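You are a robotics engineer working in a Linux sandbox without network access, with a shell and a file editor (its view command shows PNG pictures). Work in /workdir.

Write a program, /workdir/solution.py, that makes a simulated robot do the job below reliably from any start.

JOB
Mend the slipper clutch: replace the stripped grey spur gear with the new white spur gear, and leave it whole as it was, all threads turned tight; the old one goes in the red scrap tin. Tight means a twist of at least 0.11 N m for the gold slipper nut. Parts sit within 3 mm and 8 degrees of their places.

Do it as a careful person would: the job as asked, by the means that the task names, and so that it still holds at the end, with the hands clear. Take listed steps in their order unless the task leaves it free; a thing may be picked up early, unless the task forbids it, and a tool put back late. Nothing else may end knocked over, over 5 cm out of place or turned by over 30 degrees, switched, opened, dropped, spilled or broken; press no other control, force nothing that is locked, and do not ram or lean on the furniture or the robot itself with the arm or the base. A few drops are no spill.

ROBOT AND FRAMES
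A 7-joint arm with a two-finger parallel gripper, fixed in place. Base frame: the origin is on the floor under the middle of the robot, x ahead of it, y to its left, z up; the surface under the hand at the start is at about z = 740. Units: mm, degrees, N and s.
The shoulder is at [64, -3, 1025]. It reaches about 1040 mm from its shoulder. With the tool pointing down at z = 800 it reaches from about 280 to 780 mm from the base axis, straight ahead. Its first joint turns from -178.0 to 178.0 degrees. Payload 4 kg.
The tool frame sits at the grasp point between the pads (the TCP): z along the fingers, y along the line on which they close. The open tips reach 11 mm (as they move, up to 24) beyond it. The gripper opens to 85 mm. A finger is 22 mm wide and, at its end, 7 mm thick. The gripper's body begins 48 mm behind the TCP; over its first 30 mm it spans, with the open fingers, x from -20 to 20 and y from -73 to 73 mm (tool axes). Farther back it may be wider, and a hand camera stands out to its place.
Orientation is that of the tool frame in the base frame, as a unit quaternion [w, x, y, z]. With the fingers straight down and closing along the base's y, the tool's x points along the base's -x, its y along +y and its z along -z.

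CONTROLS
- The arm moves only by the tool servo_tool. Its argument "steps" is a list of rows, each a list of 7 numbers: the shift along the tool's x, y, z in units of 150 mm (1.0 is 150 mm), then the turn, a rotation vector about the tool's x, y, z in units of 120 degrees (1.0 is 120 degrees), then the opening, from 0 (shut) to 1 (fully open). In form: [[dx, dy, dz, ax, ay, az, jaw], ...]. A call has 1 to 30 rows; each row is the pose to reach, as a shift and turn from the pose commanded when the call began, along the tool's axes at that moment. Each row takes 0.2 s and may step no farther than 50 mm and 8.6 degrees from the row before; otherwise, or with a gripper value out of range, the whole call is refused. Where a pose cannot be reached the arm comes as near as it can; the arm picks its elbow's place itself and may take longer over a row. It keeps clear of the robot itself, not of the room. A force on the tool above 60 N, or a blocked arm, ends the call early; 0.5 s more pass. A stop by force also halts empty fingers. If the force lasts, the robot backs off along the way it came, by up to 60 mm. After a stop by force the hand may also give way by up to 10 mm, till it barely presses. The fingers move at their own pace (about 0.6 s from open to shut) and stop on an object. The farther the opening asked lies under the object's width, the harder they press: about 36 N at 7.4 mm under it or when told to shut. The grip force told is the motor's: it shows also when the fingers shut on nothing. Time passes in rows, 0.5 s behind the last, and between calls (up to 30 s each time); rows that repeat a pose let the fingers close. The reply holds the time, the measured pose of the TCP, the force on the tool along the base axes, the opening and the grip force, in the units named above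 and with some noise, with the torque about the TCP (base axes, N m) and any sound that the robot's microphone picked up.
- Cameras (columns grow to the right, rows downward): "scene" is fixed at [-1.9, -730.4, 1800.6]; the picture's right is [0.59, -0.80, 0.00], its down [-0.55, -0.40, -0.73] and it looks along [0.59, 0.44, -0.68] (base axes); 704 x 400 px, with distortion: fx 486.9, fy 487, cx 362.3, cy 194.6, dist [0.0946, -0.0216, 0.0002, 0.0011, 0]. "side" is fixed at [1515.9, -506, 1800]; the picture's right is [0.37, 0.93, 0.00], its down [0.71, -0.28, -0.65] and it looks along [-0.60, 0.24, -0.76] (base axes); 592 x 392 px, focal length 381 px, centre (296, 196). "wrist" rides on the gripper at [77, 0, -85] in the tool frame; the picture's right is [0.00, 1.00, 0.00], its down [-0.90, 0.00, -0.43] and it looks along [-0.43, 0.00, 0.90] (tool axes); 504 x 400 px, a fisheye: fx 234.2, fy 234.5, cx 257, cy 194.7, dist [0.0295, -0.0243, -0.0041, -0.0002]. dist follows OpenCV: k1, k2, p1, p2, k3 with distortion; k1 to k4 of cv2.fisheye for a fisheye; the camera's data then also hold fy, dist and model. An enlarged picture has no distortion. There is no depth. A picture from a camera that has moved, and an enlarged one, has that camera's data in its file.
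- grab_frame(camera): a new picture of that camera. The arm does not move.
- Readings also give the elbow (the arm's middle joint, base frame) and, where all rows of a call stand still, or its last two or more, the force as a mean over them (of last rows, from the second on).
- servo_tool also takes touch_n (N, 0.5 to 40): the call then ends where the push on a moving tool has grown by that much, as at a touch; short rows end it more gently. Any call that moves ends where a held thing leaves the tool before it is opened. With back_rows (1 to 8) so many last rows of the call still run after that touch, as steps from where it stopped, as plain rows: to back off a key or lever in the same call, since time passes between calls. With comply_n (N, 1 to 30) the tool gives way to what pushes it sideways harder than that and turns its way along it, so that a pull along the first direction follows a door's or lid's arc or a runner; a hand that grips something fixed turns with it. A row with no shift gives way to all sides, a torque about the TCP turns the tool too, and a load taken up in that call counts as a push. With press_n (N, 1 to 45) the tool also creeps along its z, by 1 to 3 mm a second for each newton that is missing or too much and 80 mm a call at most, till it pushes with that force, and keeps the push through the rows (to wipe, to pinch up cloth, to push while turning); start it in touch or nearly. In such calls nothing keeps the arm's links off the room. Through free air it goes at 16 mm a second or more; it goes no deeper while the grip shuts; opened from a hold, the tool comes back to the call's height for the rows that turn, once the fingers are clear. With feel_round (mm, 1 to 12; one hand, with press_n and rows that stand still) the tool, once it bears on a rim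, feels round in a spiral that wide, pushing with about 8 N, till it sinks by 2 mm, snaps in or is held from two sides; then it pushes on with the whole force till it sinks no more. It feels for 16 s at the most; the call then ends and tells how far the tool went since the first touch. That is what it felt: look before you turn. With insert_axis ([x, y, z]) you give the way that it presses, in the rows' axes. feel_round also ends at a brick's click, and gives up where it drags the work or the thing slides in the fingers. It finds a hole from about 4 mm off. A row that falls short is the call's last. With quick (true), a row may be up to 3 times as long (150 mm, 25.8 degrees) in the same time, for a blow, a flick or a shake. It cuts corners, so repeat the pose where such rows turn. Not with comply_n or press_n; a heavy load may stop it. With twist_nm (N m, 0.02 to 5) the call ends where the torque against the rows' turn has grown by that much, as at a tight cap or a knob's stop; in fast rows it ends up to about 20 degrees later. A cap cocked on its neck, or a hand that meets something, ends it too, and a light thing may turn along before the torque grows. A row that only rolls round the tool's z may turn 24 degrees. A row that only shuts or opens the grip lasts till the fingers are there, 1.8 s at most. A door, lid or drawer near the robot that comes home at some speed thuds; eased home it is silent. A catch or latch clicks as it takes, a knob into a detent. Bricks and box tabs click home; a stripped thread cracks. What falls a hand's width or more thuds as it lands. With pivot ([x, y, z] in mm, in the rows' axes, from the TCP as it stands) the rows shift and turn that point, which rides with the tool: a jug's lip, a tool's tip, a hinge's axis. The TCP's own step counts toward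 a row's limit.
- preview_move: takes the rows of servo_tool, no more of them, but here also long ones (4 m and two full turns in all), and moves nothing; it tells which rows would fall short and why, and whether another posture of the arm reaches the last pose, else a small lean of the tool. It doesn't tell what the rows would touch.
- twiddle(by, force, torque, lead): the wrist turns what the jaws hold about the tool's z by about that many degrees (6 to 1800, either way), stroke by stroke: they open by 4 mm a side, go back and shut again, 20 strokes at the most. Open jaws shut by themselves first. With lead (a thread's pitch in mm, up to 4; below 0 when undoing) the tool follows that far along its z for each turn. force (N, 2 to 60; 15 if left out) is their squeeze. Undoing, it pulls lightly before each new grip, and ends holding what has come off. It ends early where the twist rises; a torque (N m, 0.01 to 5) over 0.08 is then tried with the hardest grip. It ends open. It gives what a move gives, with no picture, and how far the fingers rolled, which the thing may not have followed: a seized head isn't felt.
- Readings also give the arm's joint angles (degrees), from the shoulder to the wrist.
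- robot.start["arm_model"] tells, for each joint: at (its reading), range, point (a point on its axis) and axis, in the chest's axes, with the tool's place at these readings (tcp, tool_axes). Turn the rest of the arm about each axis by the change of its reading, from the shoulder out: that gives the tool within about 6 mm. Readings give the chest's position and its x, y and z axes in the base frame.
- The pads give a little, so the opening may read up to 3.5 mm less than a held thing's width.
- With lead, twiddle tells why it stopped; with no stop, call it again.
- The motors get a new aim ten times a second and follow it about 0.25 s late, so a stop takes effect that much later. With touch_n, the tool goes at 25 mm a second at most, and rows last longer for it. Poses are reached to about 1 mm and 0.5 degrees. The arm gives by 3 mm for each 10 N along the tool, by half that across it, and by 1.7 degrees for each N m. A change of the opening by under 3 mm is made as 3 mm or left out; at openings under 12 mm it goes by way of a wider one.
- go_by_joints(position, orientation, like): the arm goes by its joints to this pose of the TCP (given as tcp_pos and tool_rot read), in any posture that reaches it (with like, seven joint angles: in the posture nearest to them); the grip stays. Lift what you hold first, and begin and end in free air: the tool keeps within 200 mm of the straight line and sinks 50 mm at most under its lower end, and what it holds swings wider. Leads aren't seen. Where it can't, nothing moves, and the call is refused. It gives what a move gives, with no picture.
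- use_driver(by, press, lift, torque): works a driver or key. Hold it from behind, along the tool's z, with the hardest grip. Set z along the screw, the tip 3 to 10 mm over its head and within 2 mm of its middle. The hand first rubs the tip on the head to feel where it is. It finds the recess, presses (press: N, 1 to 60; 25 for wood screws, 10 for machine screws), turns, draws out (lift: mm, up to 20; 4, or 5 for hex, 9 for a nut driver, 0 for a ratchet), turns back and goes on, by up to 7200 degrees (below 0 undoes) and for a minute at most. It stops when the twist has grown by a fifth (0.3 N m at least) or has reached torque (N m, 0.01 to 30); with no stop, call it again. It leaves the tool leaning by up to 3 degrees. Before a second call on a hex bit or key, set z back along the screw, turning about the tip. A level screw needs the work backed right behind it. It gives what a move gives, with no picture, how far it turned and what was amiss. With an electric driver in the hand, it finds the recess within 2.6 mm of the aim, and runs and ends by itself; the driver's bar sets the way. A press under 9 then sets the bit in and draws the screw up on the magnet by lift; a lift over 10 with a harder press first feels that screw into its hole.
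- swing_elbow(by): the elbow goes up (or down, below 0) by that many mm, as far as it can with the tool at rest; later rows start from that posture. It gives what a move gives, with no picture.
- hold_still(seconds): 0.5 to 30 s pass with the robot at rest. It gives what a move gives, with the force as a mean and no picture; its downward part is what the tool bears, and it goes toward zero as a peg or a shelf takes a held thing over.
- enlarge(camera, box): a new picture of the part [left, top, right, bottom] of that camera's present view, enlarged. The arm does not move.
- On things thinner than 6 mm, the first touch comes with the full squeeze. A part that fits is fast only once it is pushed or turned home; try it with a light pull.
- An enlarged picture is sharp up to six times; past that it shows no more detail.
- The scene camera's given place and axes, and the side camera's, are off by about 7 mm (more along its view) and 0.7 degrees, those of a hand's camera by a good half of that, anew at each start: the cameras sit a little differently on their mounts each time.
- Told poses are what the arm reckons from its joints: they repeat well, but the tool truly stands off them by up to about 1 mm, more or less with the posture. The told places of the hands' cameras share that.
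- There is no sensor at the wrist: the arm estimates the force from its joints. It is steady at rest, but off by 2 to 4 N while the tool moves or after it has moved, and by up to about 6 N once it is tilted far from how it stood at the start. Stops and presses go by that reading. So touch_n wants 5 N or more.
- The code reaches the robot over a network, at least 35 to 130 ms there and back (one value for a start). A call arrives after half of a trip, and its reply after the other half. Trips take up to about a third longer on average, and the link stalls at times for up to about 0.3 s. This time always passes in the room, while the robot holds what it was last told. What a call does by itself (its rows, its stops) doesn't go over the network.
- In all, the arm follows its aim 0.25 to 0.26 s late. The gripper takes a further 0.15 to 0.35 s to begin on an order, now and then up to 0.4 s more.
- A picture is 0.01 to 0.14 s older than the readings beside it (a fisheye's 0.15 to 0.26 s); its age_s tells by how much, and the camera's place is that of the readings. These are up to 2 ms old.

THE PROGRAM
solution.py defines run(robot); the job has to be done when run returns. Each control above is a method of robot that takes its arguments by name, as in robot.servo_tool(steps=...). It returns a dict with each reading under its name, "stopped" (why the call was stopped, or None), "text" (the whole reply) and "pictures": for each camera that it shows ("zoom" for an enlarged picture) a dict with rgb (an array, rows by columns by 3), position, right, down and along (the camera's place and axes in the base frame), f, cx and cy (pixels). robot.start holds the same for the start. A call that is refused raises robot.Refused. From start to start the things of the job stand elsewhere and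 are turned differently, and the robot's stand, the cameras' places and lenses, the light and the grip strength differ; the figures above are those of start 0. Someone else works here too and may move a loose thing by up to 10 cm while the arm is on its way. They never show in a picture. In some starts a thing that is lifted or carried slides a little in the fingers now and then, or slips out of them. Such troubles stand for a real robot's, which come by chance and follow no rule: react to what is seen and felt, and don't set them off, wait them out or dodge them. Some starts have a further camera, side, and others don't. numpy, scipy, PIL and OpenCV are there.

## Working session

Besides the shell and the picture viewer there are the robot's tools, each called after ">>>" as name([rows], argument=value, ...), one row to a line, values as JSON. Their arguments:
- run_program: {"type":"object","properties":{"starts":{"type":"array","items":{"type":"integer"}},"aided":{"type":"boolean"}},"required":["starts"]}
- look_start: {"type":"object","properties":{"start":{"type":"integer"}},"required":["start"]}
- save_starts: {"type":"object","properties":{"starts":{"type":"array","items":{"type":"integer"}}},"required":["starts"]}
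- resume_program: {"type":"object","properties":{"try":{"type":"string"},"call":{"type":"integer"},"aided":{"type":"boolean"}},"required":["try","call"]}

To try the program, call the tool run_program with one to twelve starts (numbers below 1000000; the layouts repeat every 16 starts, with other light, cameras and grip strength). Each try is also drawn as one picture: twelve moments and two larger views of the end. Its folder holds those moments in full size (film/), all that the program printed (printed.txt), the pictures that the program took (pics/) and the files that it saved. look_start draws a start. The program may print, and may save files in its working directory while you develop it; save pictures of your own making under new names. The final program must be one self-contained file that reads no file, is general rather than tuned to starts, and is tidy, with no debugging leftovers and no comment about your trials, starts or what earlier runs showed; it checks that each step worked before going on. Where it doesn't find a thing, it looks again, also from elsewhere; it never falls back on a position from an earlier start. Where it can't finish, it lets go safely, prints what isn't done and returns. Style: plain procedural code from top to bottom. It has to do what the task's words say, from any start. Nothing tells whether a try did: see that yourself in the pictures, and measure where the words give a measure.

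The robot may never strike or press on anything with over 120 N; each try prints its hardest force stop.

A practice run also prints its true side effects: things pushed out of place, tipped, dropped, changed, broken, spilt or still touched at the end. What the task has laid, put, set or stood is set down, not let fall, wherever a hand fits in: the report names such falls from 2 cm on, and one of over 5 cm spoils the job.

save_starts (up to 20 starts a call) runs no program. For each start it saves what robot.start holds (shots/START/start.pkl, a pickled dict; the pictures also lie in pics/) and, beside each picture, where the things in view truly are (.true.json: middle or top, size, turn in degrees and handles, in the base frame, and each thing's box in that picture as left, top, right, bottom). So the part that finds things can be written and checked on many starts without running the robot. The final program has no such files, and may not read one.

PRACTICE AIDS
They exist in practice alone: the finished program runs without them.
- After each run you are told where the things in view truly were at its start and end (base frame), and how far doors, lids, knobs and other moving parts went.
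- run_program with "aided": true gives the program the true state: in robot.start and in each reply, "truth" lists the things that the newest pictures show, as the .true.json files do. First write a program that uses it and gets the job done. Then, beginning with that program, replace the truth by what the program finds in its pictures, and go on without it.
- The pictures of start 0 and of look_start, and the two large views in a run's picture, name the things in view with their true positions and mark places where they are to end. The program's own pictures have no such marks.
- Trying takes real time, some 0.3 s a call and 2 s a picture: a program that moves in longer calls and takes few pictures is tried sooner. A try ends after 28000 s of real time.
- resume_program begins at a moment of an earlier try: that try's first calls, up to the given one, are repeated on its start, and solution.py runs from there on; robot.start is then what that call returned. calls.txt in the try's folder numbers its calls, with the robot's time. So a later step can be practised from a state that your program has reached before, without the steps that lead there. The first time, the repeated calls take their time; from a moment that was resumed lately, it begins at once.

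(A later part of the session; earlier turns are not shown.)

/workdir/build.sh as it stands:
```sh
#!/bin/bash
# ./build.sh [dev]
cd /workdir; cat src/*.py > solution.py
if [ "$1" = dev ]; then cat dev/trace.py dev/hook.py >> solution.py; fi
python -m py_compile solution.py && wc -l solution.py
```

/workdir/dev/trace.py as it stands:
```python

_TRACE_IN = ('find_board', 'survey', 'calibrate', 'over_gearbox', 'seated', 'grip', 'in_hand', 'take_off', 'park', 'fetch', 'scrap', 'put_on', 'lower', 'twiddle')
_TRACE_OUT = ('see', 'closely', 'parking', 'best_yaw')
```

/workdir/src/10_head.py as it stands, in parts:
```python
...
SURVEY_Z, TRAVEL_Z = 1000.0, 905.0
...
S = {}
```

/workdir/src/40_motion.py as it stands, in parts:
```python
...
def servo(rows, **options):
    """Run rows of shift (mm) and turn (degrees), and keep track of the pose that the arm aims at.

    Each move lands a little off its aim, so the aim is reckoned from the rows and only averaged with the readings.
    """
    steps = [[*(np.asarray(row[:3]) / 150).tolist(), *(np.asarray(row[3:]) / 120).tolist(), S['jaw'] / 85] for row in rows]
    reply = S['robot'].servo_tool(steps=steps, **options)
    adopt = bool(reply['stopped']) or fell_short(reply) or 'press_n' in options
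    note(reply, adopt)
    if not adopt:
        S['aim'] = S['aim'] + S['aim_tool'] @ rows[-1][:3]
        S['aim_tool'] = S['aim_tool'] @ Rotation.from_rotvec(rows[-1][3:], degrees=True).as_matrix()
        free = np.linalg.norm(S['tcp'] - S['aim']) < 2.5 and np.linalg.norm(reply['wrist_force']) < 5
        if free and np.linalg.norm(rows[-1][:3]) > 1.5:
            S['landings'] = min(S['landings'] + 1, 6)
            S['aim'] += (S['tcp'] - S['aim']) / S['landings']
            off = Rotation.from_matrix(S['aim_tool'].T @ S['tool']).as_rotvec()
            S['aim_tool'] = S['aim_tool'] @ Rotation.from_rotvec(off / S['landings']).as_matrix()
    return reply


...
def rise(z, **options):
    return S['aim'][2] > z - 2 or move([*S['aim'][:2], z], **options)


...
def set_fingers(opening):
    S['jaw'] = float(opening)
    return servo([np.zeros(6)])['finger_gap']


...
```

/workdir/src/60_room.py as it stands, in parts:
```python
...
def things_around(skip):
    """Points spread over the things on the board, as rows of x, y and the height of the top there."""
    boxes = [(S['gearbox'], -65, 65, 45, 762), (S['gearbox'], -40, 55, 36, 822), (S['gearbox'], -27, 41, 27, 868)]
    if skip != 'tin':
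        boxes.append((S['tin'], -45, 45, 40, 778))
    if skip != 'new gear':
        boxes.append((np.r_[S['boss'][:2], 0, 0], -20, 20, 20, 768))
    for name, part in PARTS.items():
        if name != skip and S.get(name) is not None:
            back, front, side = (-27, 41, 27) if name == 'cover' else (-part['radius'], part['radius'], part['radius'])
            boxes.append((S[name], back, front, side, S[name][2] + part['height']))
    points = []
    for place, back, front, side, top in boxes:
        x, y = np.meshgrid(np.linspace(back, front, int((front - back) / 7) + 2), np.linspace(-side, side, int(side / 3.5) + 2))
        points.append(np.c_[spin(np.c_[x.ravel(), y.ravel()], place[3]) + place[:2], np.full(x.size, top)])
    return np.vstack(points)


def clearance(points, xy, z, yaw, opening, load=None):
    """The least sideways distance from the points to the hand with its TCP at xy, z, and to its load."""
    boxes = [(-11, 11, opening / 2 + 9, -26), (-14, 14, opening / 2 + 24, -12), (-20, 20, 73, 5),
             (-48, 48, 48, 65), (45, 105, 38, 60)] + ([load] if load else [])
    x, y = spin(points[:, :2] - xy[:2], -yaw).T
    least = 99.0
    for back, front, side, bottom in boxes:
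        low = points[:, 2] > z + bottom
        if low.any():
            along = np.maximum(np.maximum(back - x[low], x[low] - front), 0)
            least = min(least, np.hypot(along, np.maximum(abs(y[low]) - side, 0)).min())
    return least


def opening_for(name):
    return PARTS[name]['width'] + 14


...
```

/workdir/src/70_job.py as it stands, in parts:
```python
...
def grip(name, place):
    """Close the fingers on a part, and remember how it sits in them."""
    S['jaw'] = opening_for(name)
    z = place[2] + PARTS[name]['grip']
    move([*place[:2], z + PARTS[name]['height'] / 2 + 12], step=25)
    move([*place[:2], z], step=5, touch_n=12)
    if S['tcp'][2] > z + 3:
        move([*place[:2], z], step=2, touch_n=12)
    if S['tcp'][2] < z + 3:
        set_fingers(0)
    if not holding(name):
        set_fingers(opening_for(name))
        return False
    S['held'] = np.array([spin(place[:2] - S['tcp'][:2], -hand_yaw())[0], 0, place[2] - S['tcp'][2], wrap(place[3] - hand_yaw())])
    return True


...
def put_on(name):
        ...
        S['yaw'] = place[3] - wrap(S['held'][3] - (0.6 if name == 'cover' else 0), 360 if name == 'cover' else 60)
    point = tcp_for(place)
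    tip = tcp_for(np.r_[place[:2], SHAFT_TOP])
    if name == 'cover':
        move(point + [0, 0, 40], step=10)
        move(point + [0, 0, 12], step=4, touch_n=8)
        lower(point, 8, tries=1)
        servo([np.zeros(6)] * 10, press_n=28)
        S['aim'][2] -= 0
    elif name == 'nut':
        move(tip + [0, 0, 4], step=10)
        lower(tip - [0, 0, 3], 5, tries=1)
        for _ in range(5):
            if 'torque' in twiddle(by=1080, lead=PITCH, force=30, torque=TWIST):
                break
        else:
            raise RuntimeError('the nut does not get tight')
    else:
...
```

```bash
cd /workdir && grep -v ' \. \|closely\|<- survey\|<- over_g\|over_gearbox\| in_hand [a-z ]*$\|seated [a-z ]*$' runs/019_start1/log.txt | sed -E 's/<pic ([0-9]+)> \[[^]]*\]/p\1/; s/ +/ /g' | grep -v 'PIC.*{}' | cut -c1-170 | tail -n +12
```

```text
 45.9 survey tin 750.00
 48.3 see tin p14 15 -> [ 588.31 -67.1 750. -129.6 ] 
 48.3 take_off cover
 52.2 see gearbox p15 25 -> [739.23 -56.28 818. -45.3 ] 
 52.2 see cover p16 10 -> [739.38 -56.55 818. -44.49] 
 52.2 <- seated True 
 52.2 grip cover [739.23 -56.28 818. -45.3 ]
 57.4 <- grip True held [ -0.35 0. -49.8 -0.17] 
 61.0 PIC 17 tcp [739.2 -56.8 922.2] yaw -45.1 {'cover': (744.0, -61.0, 898.0, -45.0, 0)}
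 61.0 see cover p17 8 -> [739.57 -56.66 872.4 -44.7 ] 
 61.0 <- in_hand True held [ 0.16 0.36 -49.8 0.44] 
 61.0 <- take_off None 
 61.0 park cover
 61.0 parking cover -> [668.96 91.76 750. -45.33] 
 63.0 PIC 18 tcp [668.3 91.1 922.8] yaw -45.5 {'cover': (673.0, 88.0, 898.0, -45.0, 0)}
 63.0 see cover p18 8 -> [668.81 91.68 873. -44.9 ] 
 63.0 <- in_hand True held [ -0.05 0.77 -49.8 0.64] 
 65.0 lower [668.45 91.18 799.8 ] 5 tries=2
 68.2 <- lower True 
 73.7 PIC 19 tcp [668.4 91. 843.9] yaw -45.4 {'cover': (673.0, 87.0, 775.0, -45.0, 0)}
 73.7 see cover p19 15 -> [669.52 90.87 750. -44.79] 
 73.7 <- park None 
 73.7 take_off nut
 78.0 PIC 20 tcp [739.1 -55.9 904.6] yaw -45.4 {'plate': (739.0, -56.0, 837.0, -45.0, 0), 'spring': (739.0, -56.0, 846.0, -45.0, 0), 'nut': (739.0, -56.0, 857.0, -45.0, 0
 78.0 see gearbox p20 25 -> [739.19 -56.64 818. -45.1 ] 
 78.0 see nut p21 10 -> [739.07 -56.89 852. -45.1 ] 
 78.0 <- seated True 
 80.5 twiddle by=-1800 lead=-0.80 force=30
 157.9 <- twiddle 
 157.9 twiddle by=-1800 lead=-0.80 force=30
 227.4 <- twiddle 
 227.4 twiddle by=-1800 lead=-0.80 force=30
 278.2 <- twiddle it has come off its thread and is still held 
 288.0 PIC 22 tcp [738.9 -56.9 904.7] yaw -45.0 {'nut': (739.0, -56.0, 886.0, 121.0, 1), 'tin': (588.0, -67.0, 758.0, 49.0, 11)}
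 288.0 see nut p22 8 -> [738.49 -56.02 879.2 -45.03] 
 288.0 <- in_hand True held [ -0.91 0.33 -25.5 0. ] 
 288.0 <- take_off None 
 288.0 park nut
 288.0 parking nut -> [ 640.32 29.7 750. -135.33] 
 292.2 PIC 23 tcp [640.2 29.3 905.6] yaw -135.1 {'nut': (641.0, 30.0, 887.0, 31.0, 1)}
 292.2 see nut p23 8 -> [ 641.22 30.39 880.1 -135.08] 
 292.2 <- in_hand True held [ -1.49 -0.05 -25.5 0. ] 
 294.2 lower [639.3 28.62 775.5 ] 5 tries=2
 297.4 <- lower True 
 301.9 PIC 24 tcp [639.1 28.9 820.5] yaw -135.6 {'nut': (640.0, 31.0, 755.0, 30.0, 0)}
 301.9 see nut p24 15 -> [ 639.47 29.8 750. -135.33] 
 301.9 <- park None 
 301.9 take_off spring
 308.1 see gearbox p25 25 -> [739. -56.46 818. -45.14] 
 308.1 <- seated True 
 308.1 grip spring [739. -56.46 840. -45.14]
 311.8 <- grip True held [ 0.54 0. -27.3 -0.11] 
 314.6 PIC 26 tcp [738.5 -55.8 905.6] yaw -45.0 {'spring': (739.0, -56.0, 885.0, -45.0, 0)}
 314.6 <- in_hand True held [ 0.54 -0. -27.3 -0.11] 
 314.6 <- take_off None 
 314.6 park spring
 314.6 parking spring -> [ 673.42 -117.57 750. -135.33] 
 318.5 PIC 27 tcp [ 673.2 -117.2 905.7] yaw -135.4 {'spring': (673.0, -117.0, 884.0, -135.0, 0)}
 318.5 <- in_hand True held [ 0.54 -0. -27.3 -0.11] 
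 320.4 lower [ 673.8 -117.2 777.3] 5 tries=2
 323.6 <- lower True 
 327.9 PIC 28 tcp [ 673.9 -117.2 821.4] yaw -135.5 {'spring': (674.0, -117.0, 756.0, -135.0, 0)}
 327.9 see spring p28 15 -> [ 673.89 -117.77 750. -135.43] 
 327.9 <- park None 
 327.9 take_off plate
 334.3 see gearbox p29 25 -> [739.04 -56.38 818. -45.09] 
 334.3 see plate p30 10 -> [738.96 -56.39 834. -45.09] 
 334.3 <- seated True 
 334.3 grip plate [739.04 -56.38 834. -45.09]
 339.2 <- grip True held [ -0.13 0. -24.7 0.3 ] 
 342.6 PIC 31 tcp [738.9 -56.2 905.4] yaw -44.9 {'plate': (739.0, -56.0, 884.0, -45.0, 0), 'old': (739.0, -56.0, 831.0, -43.0, 0)}
 342.6 see plate p31 8 -> [739.37 -56.62 880.7 -44.63] 
 342.6 <- in_hand True held [ 0.63 0.04 -24.7 0.3 ] 
 342.6 <- take_off None 
 342.6 park plate
 342.6 parking plate -> [736.64 57.43 750. -45.33] 
 344.3 PIC 32 tcp [736.7 57.7 905.6] yaw -45.2 {'plate': (736.0, 59.0, 884.0, -45.0, 0)}
 344.3 see plate p32 8 -> [736.83 58.28 880.9 -44.88] 
 344.3 <- in_hand True held [ -0.31 0.5 -24.7 0.3 ] 
 346.1 lower [736.51 56.86 774.7 ] 5 tries=2
 349.3 <- lower True 
 353.8 PIC 33 tcp [736.3 57.2 819.4] yaw -45.2 {'plate': (737.0, 57.0, 753.0, -45.0, 0)}
 353.8 see plate p33 15 -> [737. 56.63 750. -45.03] 
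 353.8 <- park None 
 353.8 take_off old gear
 357.5 see gearbox p34 25 -> [739.05 -56.42 818. -45.12] 
 357.5 see old gear p35 10 -> [739.03 -55.96 828. -43.93] 
 357.5 <- seated True 
 357.5 grip old gear [739.05 -56.42 828. -45.12]
 362.7 <- grip True held [ 0.26 0. -21.1 0.06] 
 366.3 PIC 36 tcp [739. -56.4 904.5] yaw -45.2 {'old': (739.0, -55.0, 887.0, -43.0, 1)}
 366.3 see old gear p36 8 -> [738.96 -55.54 883.4 -44.06] 
 366.3 <- in_hand True held [ -0.63 0.58 -21.1 1.11] 
 366.3 <- take_off None 
 366.3 scrap 
 366.3 best_yaw tin [ 588.31 -67.1 750. -129.6 ] 776 50 [-39.60 140.40 -59.60 -19.60 160.40 120.40 -74.60 -4.60 175.40 105.40] -> -39.60 
 369.3 PIC 37 tcp [553.3 -38.6 904.9] yaw -39.9 {'old': (554.0, -38.0, 887.0, -38.0, 1)}
 369.3 see tin p37 40 -> [ 586.78 -68.35 750. -130.98] 
 371.2 PIC 38 tcp [586.8 -69.1 834.6] yaw -39.9 {'old': (587.0, -69.0, 817.0, -38.0, 1)}
 371.2 see old gear p38 8 -> [586.87 -69.38 813.5 -38.58] 
 371.2 <- in_hand True held [ 0.23 -0.17 -21.1 1.3 ] 
 372.4 lower [586.9 -69.2 775.1] 5 step=1.50 tries=1
 377.8 <- lower True 
 383.2 PIC 39 tcp [586.8 -69.3 844.6] yaw -39.9 {'old': (587.0, -70.0, 756.0, -37.0, 11)}
 383.2 see old gear p39 25 -> [ 586.71 -70.59 754. -155.19] 
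 383.2 <- scrap None 
 383.2 fetch new gear
 383.2 best_yaw new gear [555.37 59.43 758. -45.17] 779.00 58.60 [ -45.33 -15.33 -75.33 14.67 -105.33 44.67 -135.33 134.67] -> -15.33 
 388.6 see new gear p40 15 -> [555.1 59.23 758. -45.21] 
 388.6 grip new gear [555.1 59.23 758. -45.21]
 392.9 <- grip True held [ 0.33 0. -20.7 -29.93] 
 394.4 PIC 41 tcp [555.4 59.4 794.4] yaw -15.3 {'new': (555.0, 60.0, 777.0, -45.0, 1)}
 394.4 see new gear p41 8 -> [555.55 59.49 773.7 -45.52] 
 394.4 <- in_hand True held [ 0.12 0.12 -20.7 -30.24] 
 394.4 <- fetch None 
 394.4 put_on new gear
 400.2 PIC 42 tcp [738.3 -56.5 904.8] yaw -45.0 {'new': (738.0, -56.0, 887.0, -75.0, 1)}
 400.2 see gearbox p42 25 -> [739.01 -56.53 818. -45.05] 
 400.2 see new gear p43 8 -> [738.54 -56.43 884.1 -75.48] 
 400.2 <- in_hand True held [ 0.13 0.22 -20.7 -30.45] 
 404.2 lower [738.76 -56.47 848.7 ] 14 step=2 tries=4
 407.7 <- lower True 
 414.8 PIC 44 tcp [738.4 -56.7 905. ] yaw -45.3 {'new': (739.0, -56.0, 831.0, -105.0, 0)}
 414.8 see gearbox p44 25 -> [738.97 -56.41 818. -45.08] 
 414.8 see new gear p45 10 -> [739.43 -56.36 828. -44.98] 
 414.8 <- seated True 
 414.8 <- put_on None 
 414.8 fetch plate
 414.8 best_yaw plate [737. 56.63 750. -45.03] 775.00 40.90 [ -45.03 -15.03 -75.03 14.97 -105.03 44.97 -135.03 134.97] -> -45.03 
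 419.0 see plate p46 15 -> [737.17 56.7 750. -45.03] 
 419.0 grip plate [737.17 56.7 750. -45.03]
 422.6 <- grip True held [ -0.23 0. -25.4 -0.26] 
 424.2 PIC 47 tcp [737.3 57.3 791. ] yaw -44.8 {'plate': (737.0, 58.0, 769.0, -45.0, 0)}
 424.2 see plate p47 8 -> [737.12 57.71 765.6 -45.03] 
 424.2 <- in_hand True held [ -0.42 0.17 -25.4 -0.26] 
 424.2 <- fetch None 
 424.2 put_on plate
 428.1 PIC 48 tcp [739.3 -56.3 905. ] yaw -45.2 {'plate': (739.0, -56.0, 883.0, -45.0, 0)}
 428.1 see gearbox p48 25 -> [738.77 -56.57 818. -45.16] 
 428.1 see plate p49 8 -> [739.04 -56.08 879.6 -45.43] 
 428.1 <- in_hand True held [ -0.34 -0.03 -25.4 -0.26] 
 431.6 lower [739.03 -56.79 859.4 ] 14 step=2 tries=4
 434.4 <- lower True 
 438.8 PIC 50 tcp [738.7 -57.1 904.9] yaw -45.2 {'plate': (739.0, -56.0, 837.0, -45.0, 0)}
 438.8 see gearbox p50 25 -> [738.81 -56.49 818. -45.11] 
 438.8 see plate p51 10 -> [739.05 -56.44 834. -45.11] 
 438.8 <- seated True 
 438.8 <- put_on None 
 438.8 fetch spring
 438.8 best_yaw spring [ 673.89 -117.77 750. -135.43] 777.00 24.90 [-135.43 -105.43 -165.43 -75.43 -195.43 -45.43 -225.43 44.57] -> -135.43 
 444.8 see spring p52 15 -> [ 674. -117.73 750. -135.43] 
 444.8 grip spring [ 674. -117.73 750. -135.43]
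 448.4 <- grip True held [ -0.4 0. -27. -0.1] 
 450.1 PIC 53 tcp [ 673.7 -117.6 793. ] yaw -135.3 {'spring': (674.0, -116.0, 773.0, -136.0, 0)}
 450.1 <- in_hand True held [ -0.4 -0. -27. -0.1] 
 450.1 <- fetch None 
 450.1 put_on spring
 455.7 PIC 54 tcp [738.7 -56.1 904.9] yaw -45.5 {'spring': (738.0, -55.0, 885.0, -46.0, 0)}
 455.7 see gearbox p54 25 -> [739.05 -56.33 818. -45.13] 
 455.7 <- in_hand True held [ -0.4 -0. -27. -0.1] 
 459.2 lower [739.33 -56.61 867. ] 14 step=2 tries=4
 461.4 <- lower True 
 466.0 PIC 56 tcp [739.1 -56.2 904.7] yaw -45.0 {'spring': (739.0, -56.0, 846.0, -45.0, 0), 'tin': (588.0, -67.0, 758.0, 48.0, 11)}
 466.0 see gearbox p56 25 -> [739.29 -56.73 818. -45.03] 
 466.0 <- seated True 
 466.0 <- put_on None 
 466.0 fetch nut
 466.0 best_yaw nut [ 639.47 29.8 750. -135.33] 775.50 30.50 [-135.33 -105.33 -165.33 -75.33 -195.33 -45.33 -225.33 44.67] -> -135.33 
 473.0 see nut p57 15 -> [ 639.85 29.44 750. -135.33] 
 473.0 grip nut [ 639.85 29.44 750. -135.33]
 476.7 <- grip True held [ 0.08 0. -25.6 0.26] 
 479.1 PIC 58 tcp [639.3 30. 791.3] yaw -135.6 {'nut': (640.0, 31.0, 771.0, 29.0, 1)}
 479.1 see nut p58 8 -> [ 639.91 30. 765.7 -135.33] 
 479.1 <- in_hand True held [ -0.44 0.43 -25.6 0.26] 
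 479.1 <- fetch None 
 479.1 put_on nut
 485.1 PIC 59 tcp [739.1 -56.8 904.9] yaw -44.8 {'nut': (739.0, -56.0, 885.0, 120.0, 1)}
 485.1 see gearbox p59 25 -> [738.99 -56.45 818. -45.11] 
 485.1 see nut p60 8 -> [739.28 -57.1 879.3 -44.51] 
 485.1 <- in_hand True held [ 0.34 -0.08 -25.6 0.26] 
 486.6 lower [738.81 -56.16 881.6 ] 5 tries=1
 489.0 <- lower True 
 489.0 twiddle by=1080 lead=0.80 force=30 torque=0.15
 549.9 <- twiddle 
 549.9 twiddle by=1080 lead=0.80 force=30 torque=0.15
 621.8 <- twiddle 
 621.8 twiddle by=1080 lead=0.80 force=30 torque=0.15
 673.5 <- twiddle the twist at the wrist rose to the torque asked for 
 678.0 PIC 61 tcp [739.4 -56.9 905.1] yaw -44.8 {'new': (739.0, -56.0, 831.0, -104.0, 0), 'plate': (739.0, -57.0, 837.0, -45.0, 0), 'nut': (739.0, -56.0, 857.0, 99.0, 0),
 678.0 see gearbox p61 25 -> [739.29 -56.82 818. -45.16] 
 678.0 see nut p62 10 -> [739.19 -56.99 852. -45.16] 
 678.0 <- seated True 
 678.0 <- put_on None 
 678.0 fetch cover
 678.0 best_yaw cover [669.52 90.87 750. -44.79] 800.00 48.50 [ -44.79 -14.79 -74.79 15.21 -104.79 45.21 -134.79 135.21] -> -44.79 
 682.2 see cover p63 15 -> [669.54 90.75 750. -44.73] 
 682.2 grip cover [669.54 90.75 750. -44.73]
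 687.5 <- grip True held [ 0.28 0. -50. 0.05] 
 689.1 PIC 64 tcp [669.3 90.7 816.1] yaw -44.8 {'cover': (674.0, 87.0, 791.0, -45.0, 0)}
 689.1 see cover p64 8 -> [670.17 90.34 766.1 -44.99] 
 689.1 <- in_hand True held [ 0.87 0.36 -50. -0.22] 
 689.1 <- fetch None 
 689.1 put_on cover
 693.4 PIC 65 tcp [739.3 -56.6 922.6] yaw -45.2 {'cover': (744.0, -61.0, 897.0, -46.0, 0)}
 693.4 see gearbox p65 25 -> [739.36 -56.46 818. -45.09] 
 693.4 see cover p66 8 -> [740.06 -57.19 872.6 -46.09] 
 693.4 <- in_hand True held [ 0.95 0.13 -50. -0.91] 
 697.1 lower [738.58 -55.89 868. ] 8 tries=1
 700.7 <- lower True 
 709.3 PIC 67 tcp [738.3 -55.6 892.4] yaw -44.9 {'new': (740.0, -56.0, 831.0, -104.0, 0), 'cover': (744.0, -61.0, 843.0, -44.0, 0)}
 709.3 see gearbox p67 25 -> [739.27 -57.07 818. -44.97] 
 709.3 see cover p68 10 -> [739.93 -57.8 818. -47.16] 
 709.3 <- seated True 
 709.3 <- put_on None 
```

```bash
cd /workdir && python - <<'EOF'
s=open('src/60_room.py').read()
s=s.replace("boxes = [(S['gearbox'], -65, 65, 45, 762), (S['gearbox'], -40, 55, 36, 822), (S['gearbox'], -27, 41, 27, 868)]",
"boxes = [(S['gearbox'], *box) for box in ((-65, 65, 45, 762), (-40, 55, 36, 822), (-27, 41, 27, 842), (-17, 17, 17, 868))]")
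s=s.replace("(-48, 48, 48, 65), (45, 105, 38, 60)]","(-46, 46, 46, 70), (45, 105, 38, 60)]")
open('src/60_room.py','w').write(s)
s=open('src/40_motion.py').read()
s=s.replace("""        free = np.linalg.norm(S['tcp'] - S['aim']) < 2.5 and np.linalg.norm(reply['wrist_force']) < 5
        if free and np.linalg.norm(rows[-1][:3]) > 1.5:
            S['landings'] = min(S['landings'] + 1, 6)
""","""        if np.linalg.norm(reply['wrist_force']) < 5 and np.linalg.norm(rows[-1][:3]) > 1.5 and 'touch_n' not in options:
            S['landings'] = min(S['landings'] + 1, 6) if np.linalg.norm(S['tcp'] - S['aim']) < 3 else 1
""")
open('src/40_motion.py','w').write(s)
s=open('src/70_job.py').read()
s=s.replace("""        S['aim'][2] -= 0
""","""        set_fingers(opening_for(name))
        rise(TRAVEL_Z + 25, step=10)
""")
open('src/70_job.py','w').write(s)
EOF
./build.sh dev
cat > sm.sh <<'EOF'
#!/bin/bash
# short log of a run
grep -v ' \. \|closely\|<- survey\|<- over_g\|over_gearbox\| in_hand [a-z ]*$\|seated [a-z ]*$\|best_yaw\|<- .* None' runs/$1/log.txt | sed -E 's/<pic ([0-9]+)> \[[^]]*\]/p\1/; s/ +/ /g; s/\.0([,)])/\1/g' | grep -v 'PIC.*{}' | cut -c1-${2:-170}
EOF
chmod +x sm.sh
```

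```text
872 solution.py
```

>>> run_program(starts=[100,101,102,103,104,105,106,107,108,109,110,111], aided=true)

```text
start 100: the program ran to its end; ended at 333 s after 123 calls; force stops 0; side effects: sp plate is still touched; picture: runs/020_start100/film.png
truly, at the start (base frame, mm): new white spur gear middle [520.0, 95.0, 761.0], turned -45.0 degrees; black gear cover middle [708.0, -25.0, 843.0], turned -45.0 degrees; red scrap tin top [637.0, 105.0, 754.0], turned 112.0 degrees
truly, at the end (base frame, mm): new white spur gear middle [520.0, 95.0, 761.0], turned -45.0 degrees; purple pressure plate middle [703.0, -21.0, 914.0], turned -45.0 degrees; slipper spring middle [705.0, -129.0, 756.0], turned -136.0 degrees; gold slipper nut middle [649.0, -82.0, 755.0], turned 30.0 degrees; black gear cover middle [575.0, 28.0, 775.0], turned 135.0 degrees; stripped grey spur gear middle [703.0, -21.0, 831.0], turned -45.0 degrees; red scrap tin top [637.0, 105.0, 754.0], turned 112.0 degrees; test gearbox middle [704.0, -21.0, 804.0], turned -45.0 degrees; blue parts board middle [704.0, -21.0, 751.0], turned -45.0 degrees; red scrap tin middle [637.0, 105.0, 759.0], turned 112.0 degrees; slipper clutch leaflet middle [906.0, 176.0, 873.0], turned -60.0 degrees; gold spring cup middle [509.0, 209.0, 754.0], turned -45.0 degrees; white spring divider middle [467.0, 167.0, 753.0], turned -45.0 degrees; long red spring middle [472.0, 247.0, 765.0], turned -45.0 degrees; short blue spring middle [429.0, 204.0, 758.0], turned -45.0 degrees; gold shock body middle [431.0, 282.0, 767.0], turned -45.0 degrees
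Not done: there is no room for the plate
sim 332.7 real 230 pics 32

start 101: the program ran to its end; ended at 645 s after 245 calls; force stops 0; side effects: none; picture: runs/020_start101/film.png
truly, at the start (base frame, mm): new white spur gear middle [335.0, -250.0, 761.0], turned -90.0 degrees; black gear cover middle [383.0, -469.0, 843.0], turned -90.0 degrees; red scrap tin top [445.0, -274.0, 754.0], turned -90.0 degrees
truly, at the end (base frame, mm): new white spur gear middle [383.0, -462.0, 831.0], turned -89.0 degrees; purple pressure plate middle [383.0, -462.0, 837.0], turned 91.0 degrees; slipper spring middle [383.0, -461.0, 846.0], turned -89.0 degrees; gold slipper nut middle [515.0, -573.0, 749.0], turned 142.0 degrees; black gear cover middle [349.0, -332.0, 775.0], turned 89.0 degrees; stripped grey spur gear middle [445.0, -275.0, 757.0], turned 179.0 degrees; red scrap tin top [445.0, -274.0, 754.0], turned -90.0 degrees; test gearbox middle [383.0, -462.0, 804.0], turned -90.0 degrees; blue parts board middle [383.0, -462.0, 751.0], turned -90.0 degrees; red scrap tin middle [445.0, -274.0, 759.0], turned -90.0 degrees; slipper clutch leaflet middle [632.0, -558.0, 873.0], turned -94.0 degrees; gold spring cup middle [408.0, -162.0, 754.0], turned -90.0 degrees; white spring divider middle [348.0, -162.0, 753.0], turned -90.0 degrees; long red spring middle [408.0, -109.0, 765.0], turned -90.0 degrees; short blue spring middle [348.0, -109.0, 758.0], turned -90.0 degrees; gold shock body middle [405.0, -55.0, 767.0], turned -90.0 degrees
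Not done: the nut does not get tight
sim 644.9 real 457 pics 61

start 102: the program ran to its end; ended at 731 s after 284 calls; force stops 0; side effects: none; picture: runs/020_start102/film.png
truly, at the start (base frame, mm): new white spur gear middle [385.0, -350.0, 761.0], turned -90.0 degrees; black gear cover middle [433.0, -569.0, 843.0], turned -90.0 degrees; red scrap tin top [495.0, -374.0, 754.0], turned -90.0 degrees; gold shock body middle [455.0, -155.0, 767.0], turned -90.0 degrees; long red spring middle [458.0, -209.0, 765.0], turned -90.0 degrees; black rod end middle [516.0, -235.0, 761.0], turned -90.0 degrees; gold spring cup middle [458.0, -262.0, 754.0], turned -90.0 degrees; short blue spring middle [398.0, -209.0, 758.0], turned -90.0 degrees; shock stand middle [458.0, -52.0, 767.0], turned -90.0 degrees; shock pair leaflet middle [717.0, -52.0, 873.0], turned -90.0 degrees; grey parts board middle [458.0, -52.0, 753.0], turned -90.0 degrees; white spring divider middle [398.0, -262.0, 753.0], turned -90.0 degrees; red scrap tin middle [495.0, -374.0, 759.0], turned -90.0 degrees
truly, at the end (base frame, mm): new white spur gear middle [433.0, -563.0, 831.0], turned 89.0 degrees; black gear cover middle [434.0, -568.0, 845.0], turned -82.0 degrees; stripped grey spur gear middle [496.0, -374.0, 757.0], turned -177.0 degrees; red scrap tin top [495.0, -374.0, 754.0], turned -90.0 degrees; test gearbox middle [433.0, -562.0, 804.0], turned -90.0 degrees; blue parts board middle [433.0, -562.0, 751.0], turned -90.0 degrees; red scrap tin middle [495.0, -374.0, 759.0], turned -90.0 degrees; slipper clutch leaflet middle [744.0, -570.0, 873.0], turned -70.0 degrees; gold spring cup middle [458.0, -262.0, 754.0], turned -90.0 degrees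; white spring divider middle [398.0, -262.0, 753.0], turned -90.0 degrees; black rod end middle [516.0, -235.0, 761.0], turned -90.0 degrees; long red spring middle [458.0, -209.0, 765.0], turned -90.0 degrees; short blue spring middle [398.0, -209.0, 758.0], turned -90.0 degrees; gold shock body middle [455.0, -155.0, 767.0], turned -90.0 degrees
the cover is not seen in its place
Done.
sim 731.4 real 473 pics 69

start 103: the program ran to its end; ended at 734 s after 294 calls; force stops 0; side effects: none; picture: runs/020_start103/film.png
truly, at the start (base frame, mm): new white spur gear middle [484.0, 131.0, 761.0], turned -45.0 degrees; black gear cover middle [673.0, 10.0, 843.0], turned -45.0 degrees; red scrap tin top [623.0, 156.0, 754.0], turned 139.0 degrees
truly, at the end (base frame, mm): new white spur gear middle [669.0, 14.0, 831.0], turned -45.0 degrees; black gear cover middle [673.0, 10.0, 844.0], turned -45.0 degrees; stripped grey spur gear middle [623.0, 156.0, 757.0], turned -131.0 degrees; test gearbox middle [668.0, 14.0, 804.0], turned -45.0 degrees; blue parts board middle [668.0, 15.0, 751.0], turned -45.0 degrees; red scrap tin middle [623.0, 156.0, 759.0], turned 139.0 degrees; slipper clutch leaflet middle [898.0, 199.0, 873.0], turned -41.0 degrees; gold spring cup middle [474.0, 245.0, 754.0], turned -45.0 degrees; white spring divider middle [431.0, 202.0, 753.0], turned -45.0 degrees; black rod end middle [496.0, 305.0, 761.0], turned -45.0 degrees; long red spring middle [436.0, 282.0, 765.0], turned -45.0 degrees; short blue spring middle [394.0, 240.0, 758.0], turned -45.0 degrees; gold shock body middle [396.0, 317.0, 767.0], turned -45.0 degrees
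Done.
sim 734.3 real 498 pics 72

start 104: the program ran to its end; ended at 725 s after 283 calls; force stops 0; side effects: none; picture: runs/020_start104/film.png
truly, at the start (base frame, mm): new white spur gear middle [520.0, 95.0, 761.0], turned -45.0 degrees; black gear cover middle [708.0, -25.0, 843.0], turned -45.0 degrees; red scrap tin top [633.0, 114.0, 754.0], turned -128.0 degrees; test gearbox middle [704.0, -21.0, 804.0], turned -45.0 degrees
truly, at the end (base frame, mm): new white spur gear middle [704.0, -21.0, 831.0], turned -45.0 degrees; black gear cover middle [708.0, -25.0, 843.0], turned -44.0 degrees; stripped grey spur gear middle [633.0, 114.0, 757.0], turned -2.0 degrees; red scrap tin top [633.0, 114.0, 754.0], turned -128.0 degrees; test gearbox middle [704.0, -21.0, 804.0], turned -45.0 degrees; blue parts board middle [704.0, -21.0, 751.0], turned -45.0 degrees; red scrap tin middle [633.0, 114.0, 759.0], turned -128.0 degrees; slipper clutch leaflet middle [881.0, 229.0, 873.0], turned -33.0 degrees; gold spring cup middle [509.0, 209.0, 754.0], turned -45.0 degrees; white spring divider middle [467.0, 167.0, 753.0], turned -45.0 degrees; black rod end middle [531.0, 269.0, 761.0], turned -45.0 degrees; long red spring middle [472.0, 247.0, 765.0], turned -45.0 degrees; short blue spring middle [429.0, 204.0, 758.0], turned -45.0 degrees; gold shock body middle [431.0, 282.0, 767.0], turned -45.0 degrees
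Done.
sim 724.6 real 470 pics 69

start 105: the program ran to its end; ended at 846 s after 257 calls; force stops 0; side effects: sh cup1 was pushed out of place; picture: runs/020_start105/film.png
truly, at the start (base frame, mm): new white spur gear middle [335.0, -250.0, 761.0], turned -90.0 degrees; black gear cover middle [383.0, -469.0, 843.0], turned -90.0 degrees; red scrap tin top [429.0, -309.0, 754.0], turned -21.0 degrees; test gearbox middle [383.0, -462.0, 804.0], turned -90.0 degrees; blue parts board middle [383.0, -462.0, 751.0], turned -90.0 degrees
truly, at the end (base frame, mm): new white spur gear middle [383.0, -462.0, 831.0], turned -91.0 degrees; purple pressure plate middle [384.0, -462.0, 837.0], turned -91.0 degrees; slipper spring middle [383.0, -463.0, 846.0], turned 144.0 degrees; gold slipper nut middle [318.0, -561.0, 755.0], turned 90.0 degrees; black gear cover middle [324.0, -329.0, 775.0], turned -90.0 degrees; stripped grey spur gear middle [429.0, -309.0, 757.0], turned -146.0 degrees; red scrap tin top [429.0, -309.0, 754.0], turned -21.0 degrees; gold spring cup middle [383.0, -462.0, 857.0], turned 132.0 degrees; test gearbox middle [383.0, -462.0, 804.0], turned -90.0 degrees; blue parts board middle [383.0, -462.0, 751.0], turned -90.0 degrees; red scrap tin middle [429.0, -309.0, 759.0], turned -21.0 degrees; slipper clutch leaflet middle [612.0, -486.0, 873.0], turned -92.0 degrees; white spring divider middle [348.0, -162.0, 753.0], turned -90.0 degrees; long red spring middle [408.0, -109.0, 765.0], turned -90.0 degrees; short blue spring middle [348.0, -109.0, 758.0], turned -90.0 degrees; gold shock body middle [405.0, -55.0, 767.0], turned -90.0 degrees
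Not done: the nut does not get tight
sim 846.2 real 572 pics 64

start 106: the program ran to its end; ended at 728 s after 286 calls; force stops 0; side effects: none; picture: runs/020_start106/film.png
truly, at the start (base frame, mm): new white spur gear middle [555.0, 60.0, 761.0], turned -45.0 degrees; black gear cover middle [744.0, -61.0, 843.0], turned -45.0 degrees; red scrap tin top [660.0, 112.0, 754.0], turned 73.0 degrees; white spring divider middle [502.0, 131.0, 753.0], turned -45.0 degrees; short blue spring middle [465.0, 169.0, 758.0], turned -45.0 degrees; gold spring cup middle [545.0, 174.0, 754.0], turned -45.0 degrees; long red spring middle [507.0, 211.0, 765.0], turned -45.0 degrees; gold shock body middle [467.0, 247.0, 767.0], turned -45.0 degrees; red scrap tin middle [660.0, 112.0, 759.0], turned 73.0 degrees; test gearbox middle [739.0, -56.0, 804.0], turned -45.0 degrees; black rod end middle [566.0, 234.0, 761.0], turned -45.0 degrees; blue parts board middle [739.0, -56.0, 751.0], turned -45.0 degrees
truly, at the end (base frame, mm): new white spur gear middle [739.0, -56.0, 831.0], turned -104.0 degrees; black gear cover middle [744.0, -60.0, 843.0], turned -44.0 degrees; stripped grey spur gear middle [662.0, 112.0, 757.0], turned 18.0 degrees; red scrap tin top [660.0, 112.0, 754.0], turned 73.0 degrees; test gearbox middle [739.0, -56.0, 804.0], turned -45.0 degrees; blue parts board middle [739.0, -56.0, 751.0], turned -45.0 degrees; red scrap tin middle [660.0, 112.0, 759.0], turned 73.0 degrees; slipper clutch leaflet middle [963.0, 116.0, 873.0], turned -52.0 degrees; gold spring cup middle [545.0, 174.0, 754.0], turned -45.0 degrees; white spring divider middle [502.0, 131.0, 753.0], turned -45.0 degrees; black rod end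 middle [566.0, 234.0, 761.0], turned -45.0 degrees; long red spring middle [507.0, 211.0, 765.0], turned -45.0 degrees; short blue spring middle [465.0, 169.0, 758.0], turned -45.0 degrees; gold shock body middle [467.0, 247.0, 767.0], turned -45.0 degrees
Done.
sim 728.2 real 489 pics 69

start 107: the program ran to its end; ended at 695 s after 279 calls; force stops 0; side effects: none; picture: runs/020_start107/film.png
truly, at the start (base frame, mm): new white spur gear middle [385.0, -350.0, 761.0], turned -90.0 degrees; black gear cover middle [433.0, -569.0, 843.0], turned -90.0 degrees; red scrap tin top [314.0, -471.0, 752.0], turned 82.0 degrees; long red spring middle [458.0, -209.0, 765.0], turned -90.0 degrees; black rod end middle [516.0, -235.0, 761.0], turned -90.0 degrees; gold shock body middle [455.0, -155.0, 767.0], turned -90.0 degrees; gold spring cup middle [458.0, -262.0, 754.0], turned -90.0 degrees; short blue spring middle [398.0, -209.0, 758.0], turned -90.0 degrees; white spring divider middle [398.0, -262.0, 753.0], turned -90.0 degrees; shock stand middle [458.0, -52.0, 767.0], turned -90.0 degrees; grey parts board middle [458.0, -52.0, 753.0], turned -90.0 degrees; shock pair leaflet middle [717.0, -52.0, 873.0], turned -90.0 degrees; red scrap tin middle [313.0, -471.0, 757.0], turned 82.0 degrees; test gearbox middle [433.0, -562.0, 804.0], turned -90.0 degrees
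truly, at the end (base frame, mm): new white spur gear middle [433.0, -562.0, 831.0], turned -90.0 degrees; black gear cover middle [433.0, -569.0, 844.0], turned -89.0 degrees; stripped grey spur gear middle [310.0, -471.0, 755.0], turned 162.0 degrees; red scrap tin top [312.0, -471.0, 752.0], turned 83.0 degrees; test gearbox middle [433.0, -562.0, 804.0], turned -90.0 degrees; blue parts board middle [433.0, -562.0, 751.0], turned -90.0 degrees; red scrap tin middle [311.0, -471.0, 757.0], turned 83.0 degrees; slipper clutch leaflet middle [710.0, -579.0, 873.0], turned -96.0 degrees; gold spring cup middle [458.0, -262.0, 754.0], turned -90.0 degrees; white spring divider middle [398.0, -262.0, 753.0], turned -90.0 degrees; black rod end middle [516.0, -235.0, 761.0], turned -90.0 degrees; long red spring middle [458.0, -209.0, 765.0], turned -90.0 degrees; short blue spring middle [398.0, -209.0, 758.0], turned -90.0 degrees; gold shock body middle [455.0, -155.0, 767.0], turned -90.0 degrees
Done.
sim 694.6 real 480 pics 69

start 108: the program ran to its end; ended at 713 s after 284 calls; force stops 0; side effects: none; picture: runs/020_start108/film.png
truly, at the start (base frame, mm): new white spur gear middle [520.0, 166.0, 761.0], turned -45.0 degrees; black gear cover middle [708.0, 46.0, 843.0], turned -45.0 degrees; red scrap tin top [614.0, 227.0, 754.0], turned -45.0 degrees; shock stand middle [361.0, 429.0, 767.0], turned -45.0 degrees; gold shock body middle [431.0, 353.0, 767.0], turned -45.0 degrees; grey parts board middle [361.0, 428.0, 753.0], turned -45.0 degrees; short blue spring middle [429.0, 275.0, 758.0], turned -45.0 degrees; long red spring middle [472.0, 317.0, 765.0], turned -45.0 degrees; white spring divider middle [467.0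, 238.0, 753.0], turned -45.0 degrees; gold spring cup middle [509.0, 280.0, 754.0], turned -45.0 degrees; shock pair leaflet middle [544.0, 611.0, 873.0], turned -45.0 degrees
truly, at the end (base frame, mm): new white spur gear middle [704.0, 50.0, 831.0], turned 136.0 degrees; black gear cover middle [708.0, 46.0, 844.0], turned -46.0 degrees; stripped grey spur gear middle [614.0, 227.0, 757.0], turned -136.0 degrees; red scrap tin top [615.0, 227.0, 754.0], turned -45.0 degrees; test gearbox middle [704.0, 50.0, 804.0], turned -45.0 degrees; blue parts board middle [704.0, 50.0, 751.0], turned -45.0 degrees; red scrap tin middle [615.0, 227.0, 759.0], turned -45.0 degrees; slipper clutch leaflet middle [901.0, 223.0, 873.0], turned -35.0 degrees; gold spring cup middle [509.0, 280.0, 754.0], turned -45.0 degrees; white spring divider middle [467.0, 238.0, 753.0], turned -45.0 degrees; black rod end middle [531.0, 340.0, 761.0], turned -45.0 degrees; long red spring middle [472.0, 317.0, 765.0], turned -45.0 degrees; short blue spring middle [429.0, 275.0, 758.0], turned -45.0 degrees; gold shock body middle [431.0, 353.0, 767.0], turned -45.0 degrees
Done.
sim 712.6 real 473 pics 69

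start 109: the program ran to its end; ended at 703 s after 283 calls; force stops 0; side effects: none; picture: runs/020_start109/film.png
truly, at the start (base frame, mm): new white spur gear middle [520.0, 166.0, 761.0], turned -45.0 degrees; black gear cover middle [708.0, 45.0, 843.0], turned -45.0 degrees; red scrap tin top [646.0, 204.0, 754.0], turned -57.0 degrees; test gearbox middle [704.0, 50.0, 804.0], turned -45.0 degrees; blue parts board middle [704.0, 50.0, 751.0], turned -45.0 degrees; red scrap tin middle [646.0, 204.0, 759.0], turned -57.0 degrees; white spring divider middle [467.0, 237.0, 753.0], turned -45.0 degrees; gold spring cup middle [509.0, 280.0, 754.0], turned -45.0 degrees; short blue spring middle [429.0, 275.0, 758.0], turned -45.0 degrees
truly, at the end (base frame, mm): new white spur gear middle [704.0, 50.0, 831.0], turned -45.0 degrees; black gear cover middle [708.0, 47.0, 845.0], turned -41.0 degrees; stripped grey spur gear middle [648.0, 205.0, 757.0], turned 42.0 degrees; red scrap tin top [647.0, 204.0, 754.0], turned -57.0 degrees; test gearbox middle [704.0, 50.0, 804.0], turned -45.0 degrees; blue parts board middle [704.0, 50.0, 751.0], turned -45.0 degrees; red scrap tin middle [647.0, 204.0, 759.0], turned -57.0 degrees; slipper clutch leaflet middle [902.0, 310.0, 873.0], turned -44.0 degrees; gold spring cup middle [509.0, 280.0, 754.0], turned -45.0 degrees; white spring divider middle [467.0, 237.0, 753.0], turned -45.0 degrees; black rod end middle [531.0, 340.0, 761.0], turned -45.0 degrees; long red spring middle [472.0, 317.0, 765.0], turned -45.0 degrees; short blue spring middle [429.0, 275.0, 758.0], turned -45.0 degrees; gold shock body middle [431.0, 353.0, 767.0], turned -45.0 degrees
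the cover is not seen in its place
Done.
sim 703.1 real 497 pics 69

start 110: the program ran to its end; ended at 680 s after 280 calls; force stops 0; side effects: none; picture: runs/020_start110/film.png
truly, at the start (base frame, mm): new white spur gear middle [385.0, -200.0, 761.0], turned -90.0 degrees; black gear cover middle [433.0, -419.0, 843.0], turned -90.0 degrees; red scrap tin top [480.0, -271.0, 754.0], turned 135.0 degrees; test gearbox middle [433.0, -412.0, 804.0], turned -90.0 degrees; battery charger middle [-150.0, -735.0, 779.0], turned -4.0 degrees; start button middle [-138.0, -763.0, 801.0], slid to -0.0 (shut 0.0, open 2.0)
truly, at the end (base frame, mm): new white spur gear middle [433.0, -412.0, 831.0], turned -91.0 degrees; black gear cover middle [433.0, -419.0, 845.0], turned -87.0 degrees; stripped grey spur gear middle [479.0, -272.0, 757.0], turned -155.0 degrees; red scrap tin top [480.0, -271.0, 754.0], turned 135.0 degrees; test gearbox middle [433.0, -412.0, 804.0], turned -90.0 degrees; blue parts board middle [433.0, -412.0, 751.0], turned -90.0 degrees; red scrap tin middle [480.0, -271.0, 759.0], turned 135.0 degrees; slipper clutch leaflet middle [744.0, -382.0, 873.0], turned -82.0 degrees; gold spring cup middle [458.0, -112.0, 754.0], turned -90.0 degrees; white spring divider middle [398.0, -112.0, 753.0], turned -90.0 degrees; black rod end middle [516.0, -85.0, 761.0], turned -90.0 degrees; long red spring middle [458.0, -59.0, 765.0], turned -90.0 degrees; short blue spring middle [398.0, -59.0, 758.0], turned -90.0 degrees; gold shock body middle [455.0, -5.0, 767.0], turned -90.0 degrees
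truly, parts that move: start button slides from 0 (shut) to 2 (open) mm: -0 at the start, -0 to -0 on the way, -0 at the end
the cover is not seen in its place
Done.
sim 679.5 real 470 pics 69

start 111: the program ran to its end; ended at 498 s after 244 calls; force stops 0; side effects: sp nut on the floor; picture: runs/020_start111/film.png
truly, at the start (base frame, mm): new white spur gear middle [335.0, -250.0, 761.0], turned -90.0 degrees; black gear cover middle [383.0, -469.0, 843.0], turned -90.0 degrees; red scrap tin top [445.0, -274.0, 754.0], turned -90.0 degrees; test gearbox middle [383.0, -462.0, 804.0], turned -90.0 degrees; white spring divider middle [348.0, -162.0, 753.0], turned -90.0 degrees; blue parts board middle [383.0, -462.0, 751.0], turned -90.0 degrees
truly, at the end (base frame, mm): new white spur gear middle [383.0, -463.0, 831.0], turned -90.0 degrees; purple pressure plate middle [383.0, -462.0, 837.0], turned -75.0 degrees; slipper spring middle [383.0, -462.0, 846.0], turned -66.0 degrees; gold slipper nut middle [495.0, -941.0, 5.0], turned -115.0 degrees; black gear cover middle [347.0, -329.0, 775.0], turned -85.0 degrees; stripped grey spur gear middle [446.0, -275.0, 757.0], turned -173.0 degrees; red scrap tin top [445.0, -274.0, 754.0], turned -90.0 degrees; test gearbox middle [383.0, -462.0, 804.0], turned -90.0 degrees; blue parts board middle [383.0, -462.0, 751.0], turned -90.0 degrees; red scrap tin middle [445.0, -274.0, 759.0], turned -90.0 degrees; slipper clutch leaflet middle [661.0, -519.0, 873.0], turned -93.0 degrees; gold shock body middle [405.0, -55.0, 767.0], turned -90.0 degrees
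Not done: the nut does not get tight
sim 498.1 real 340 pics 61
```

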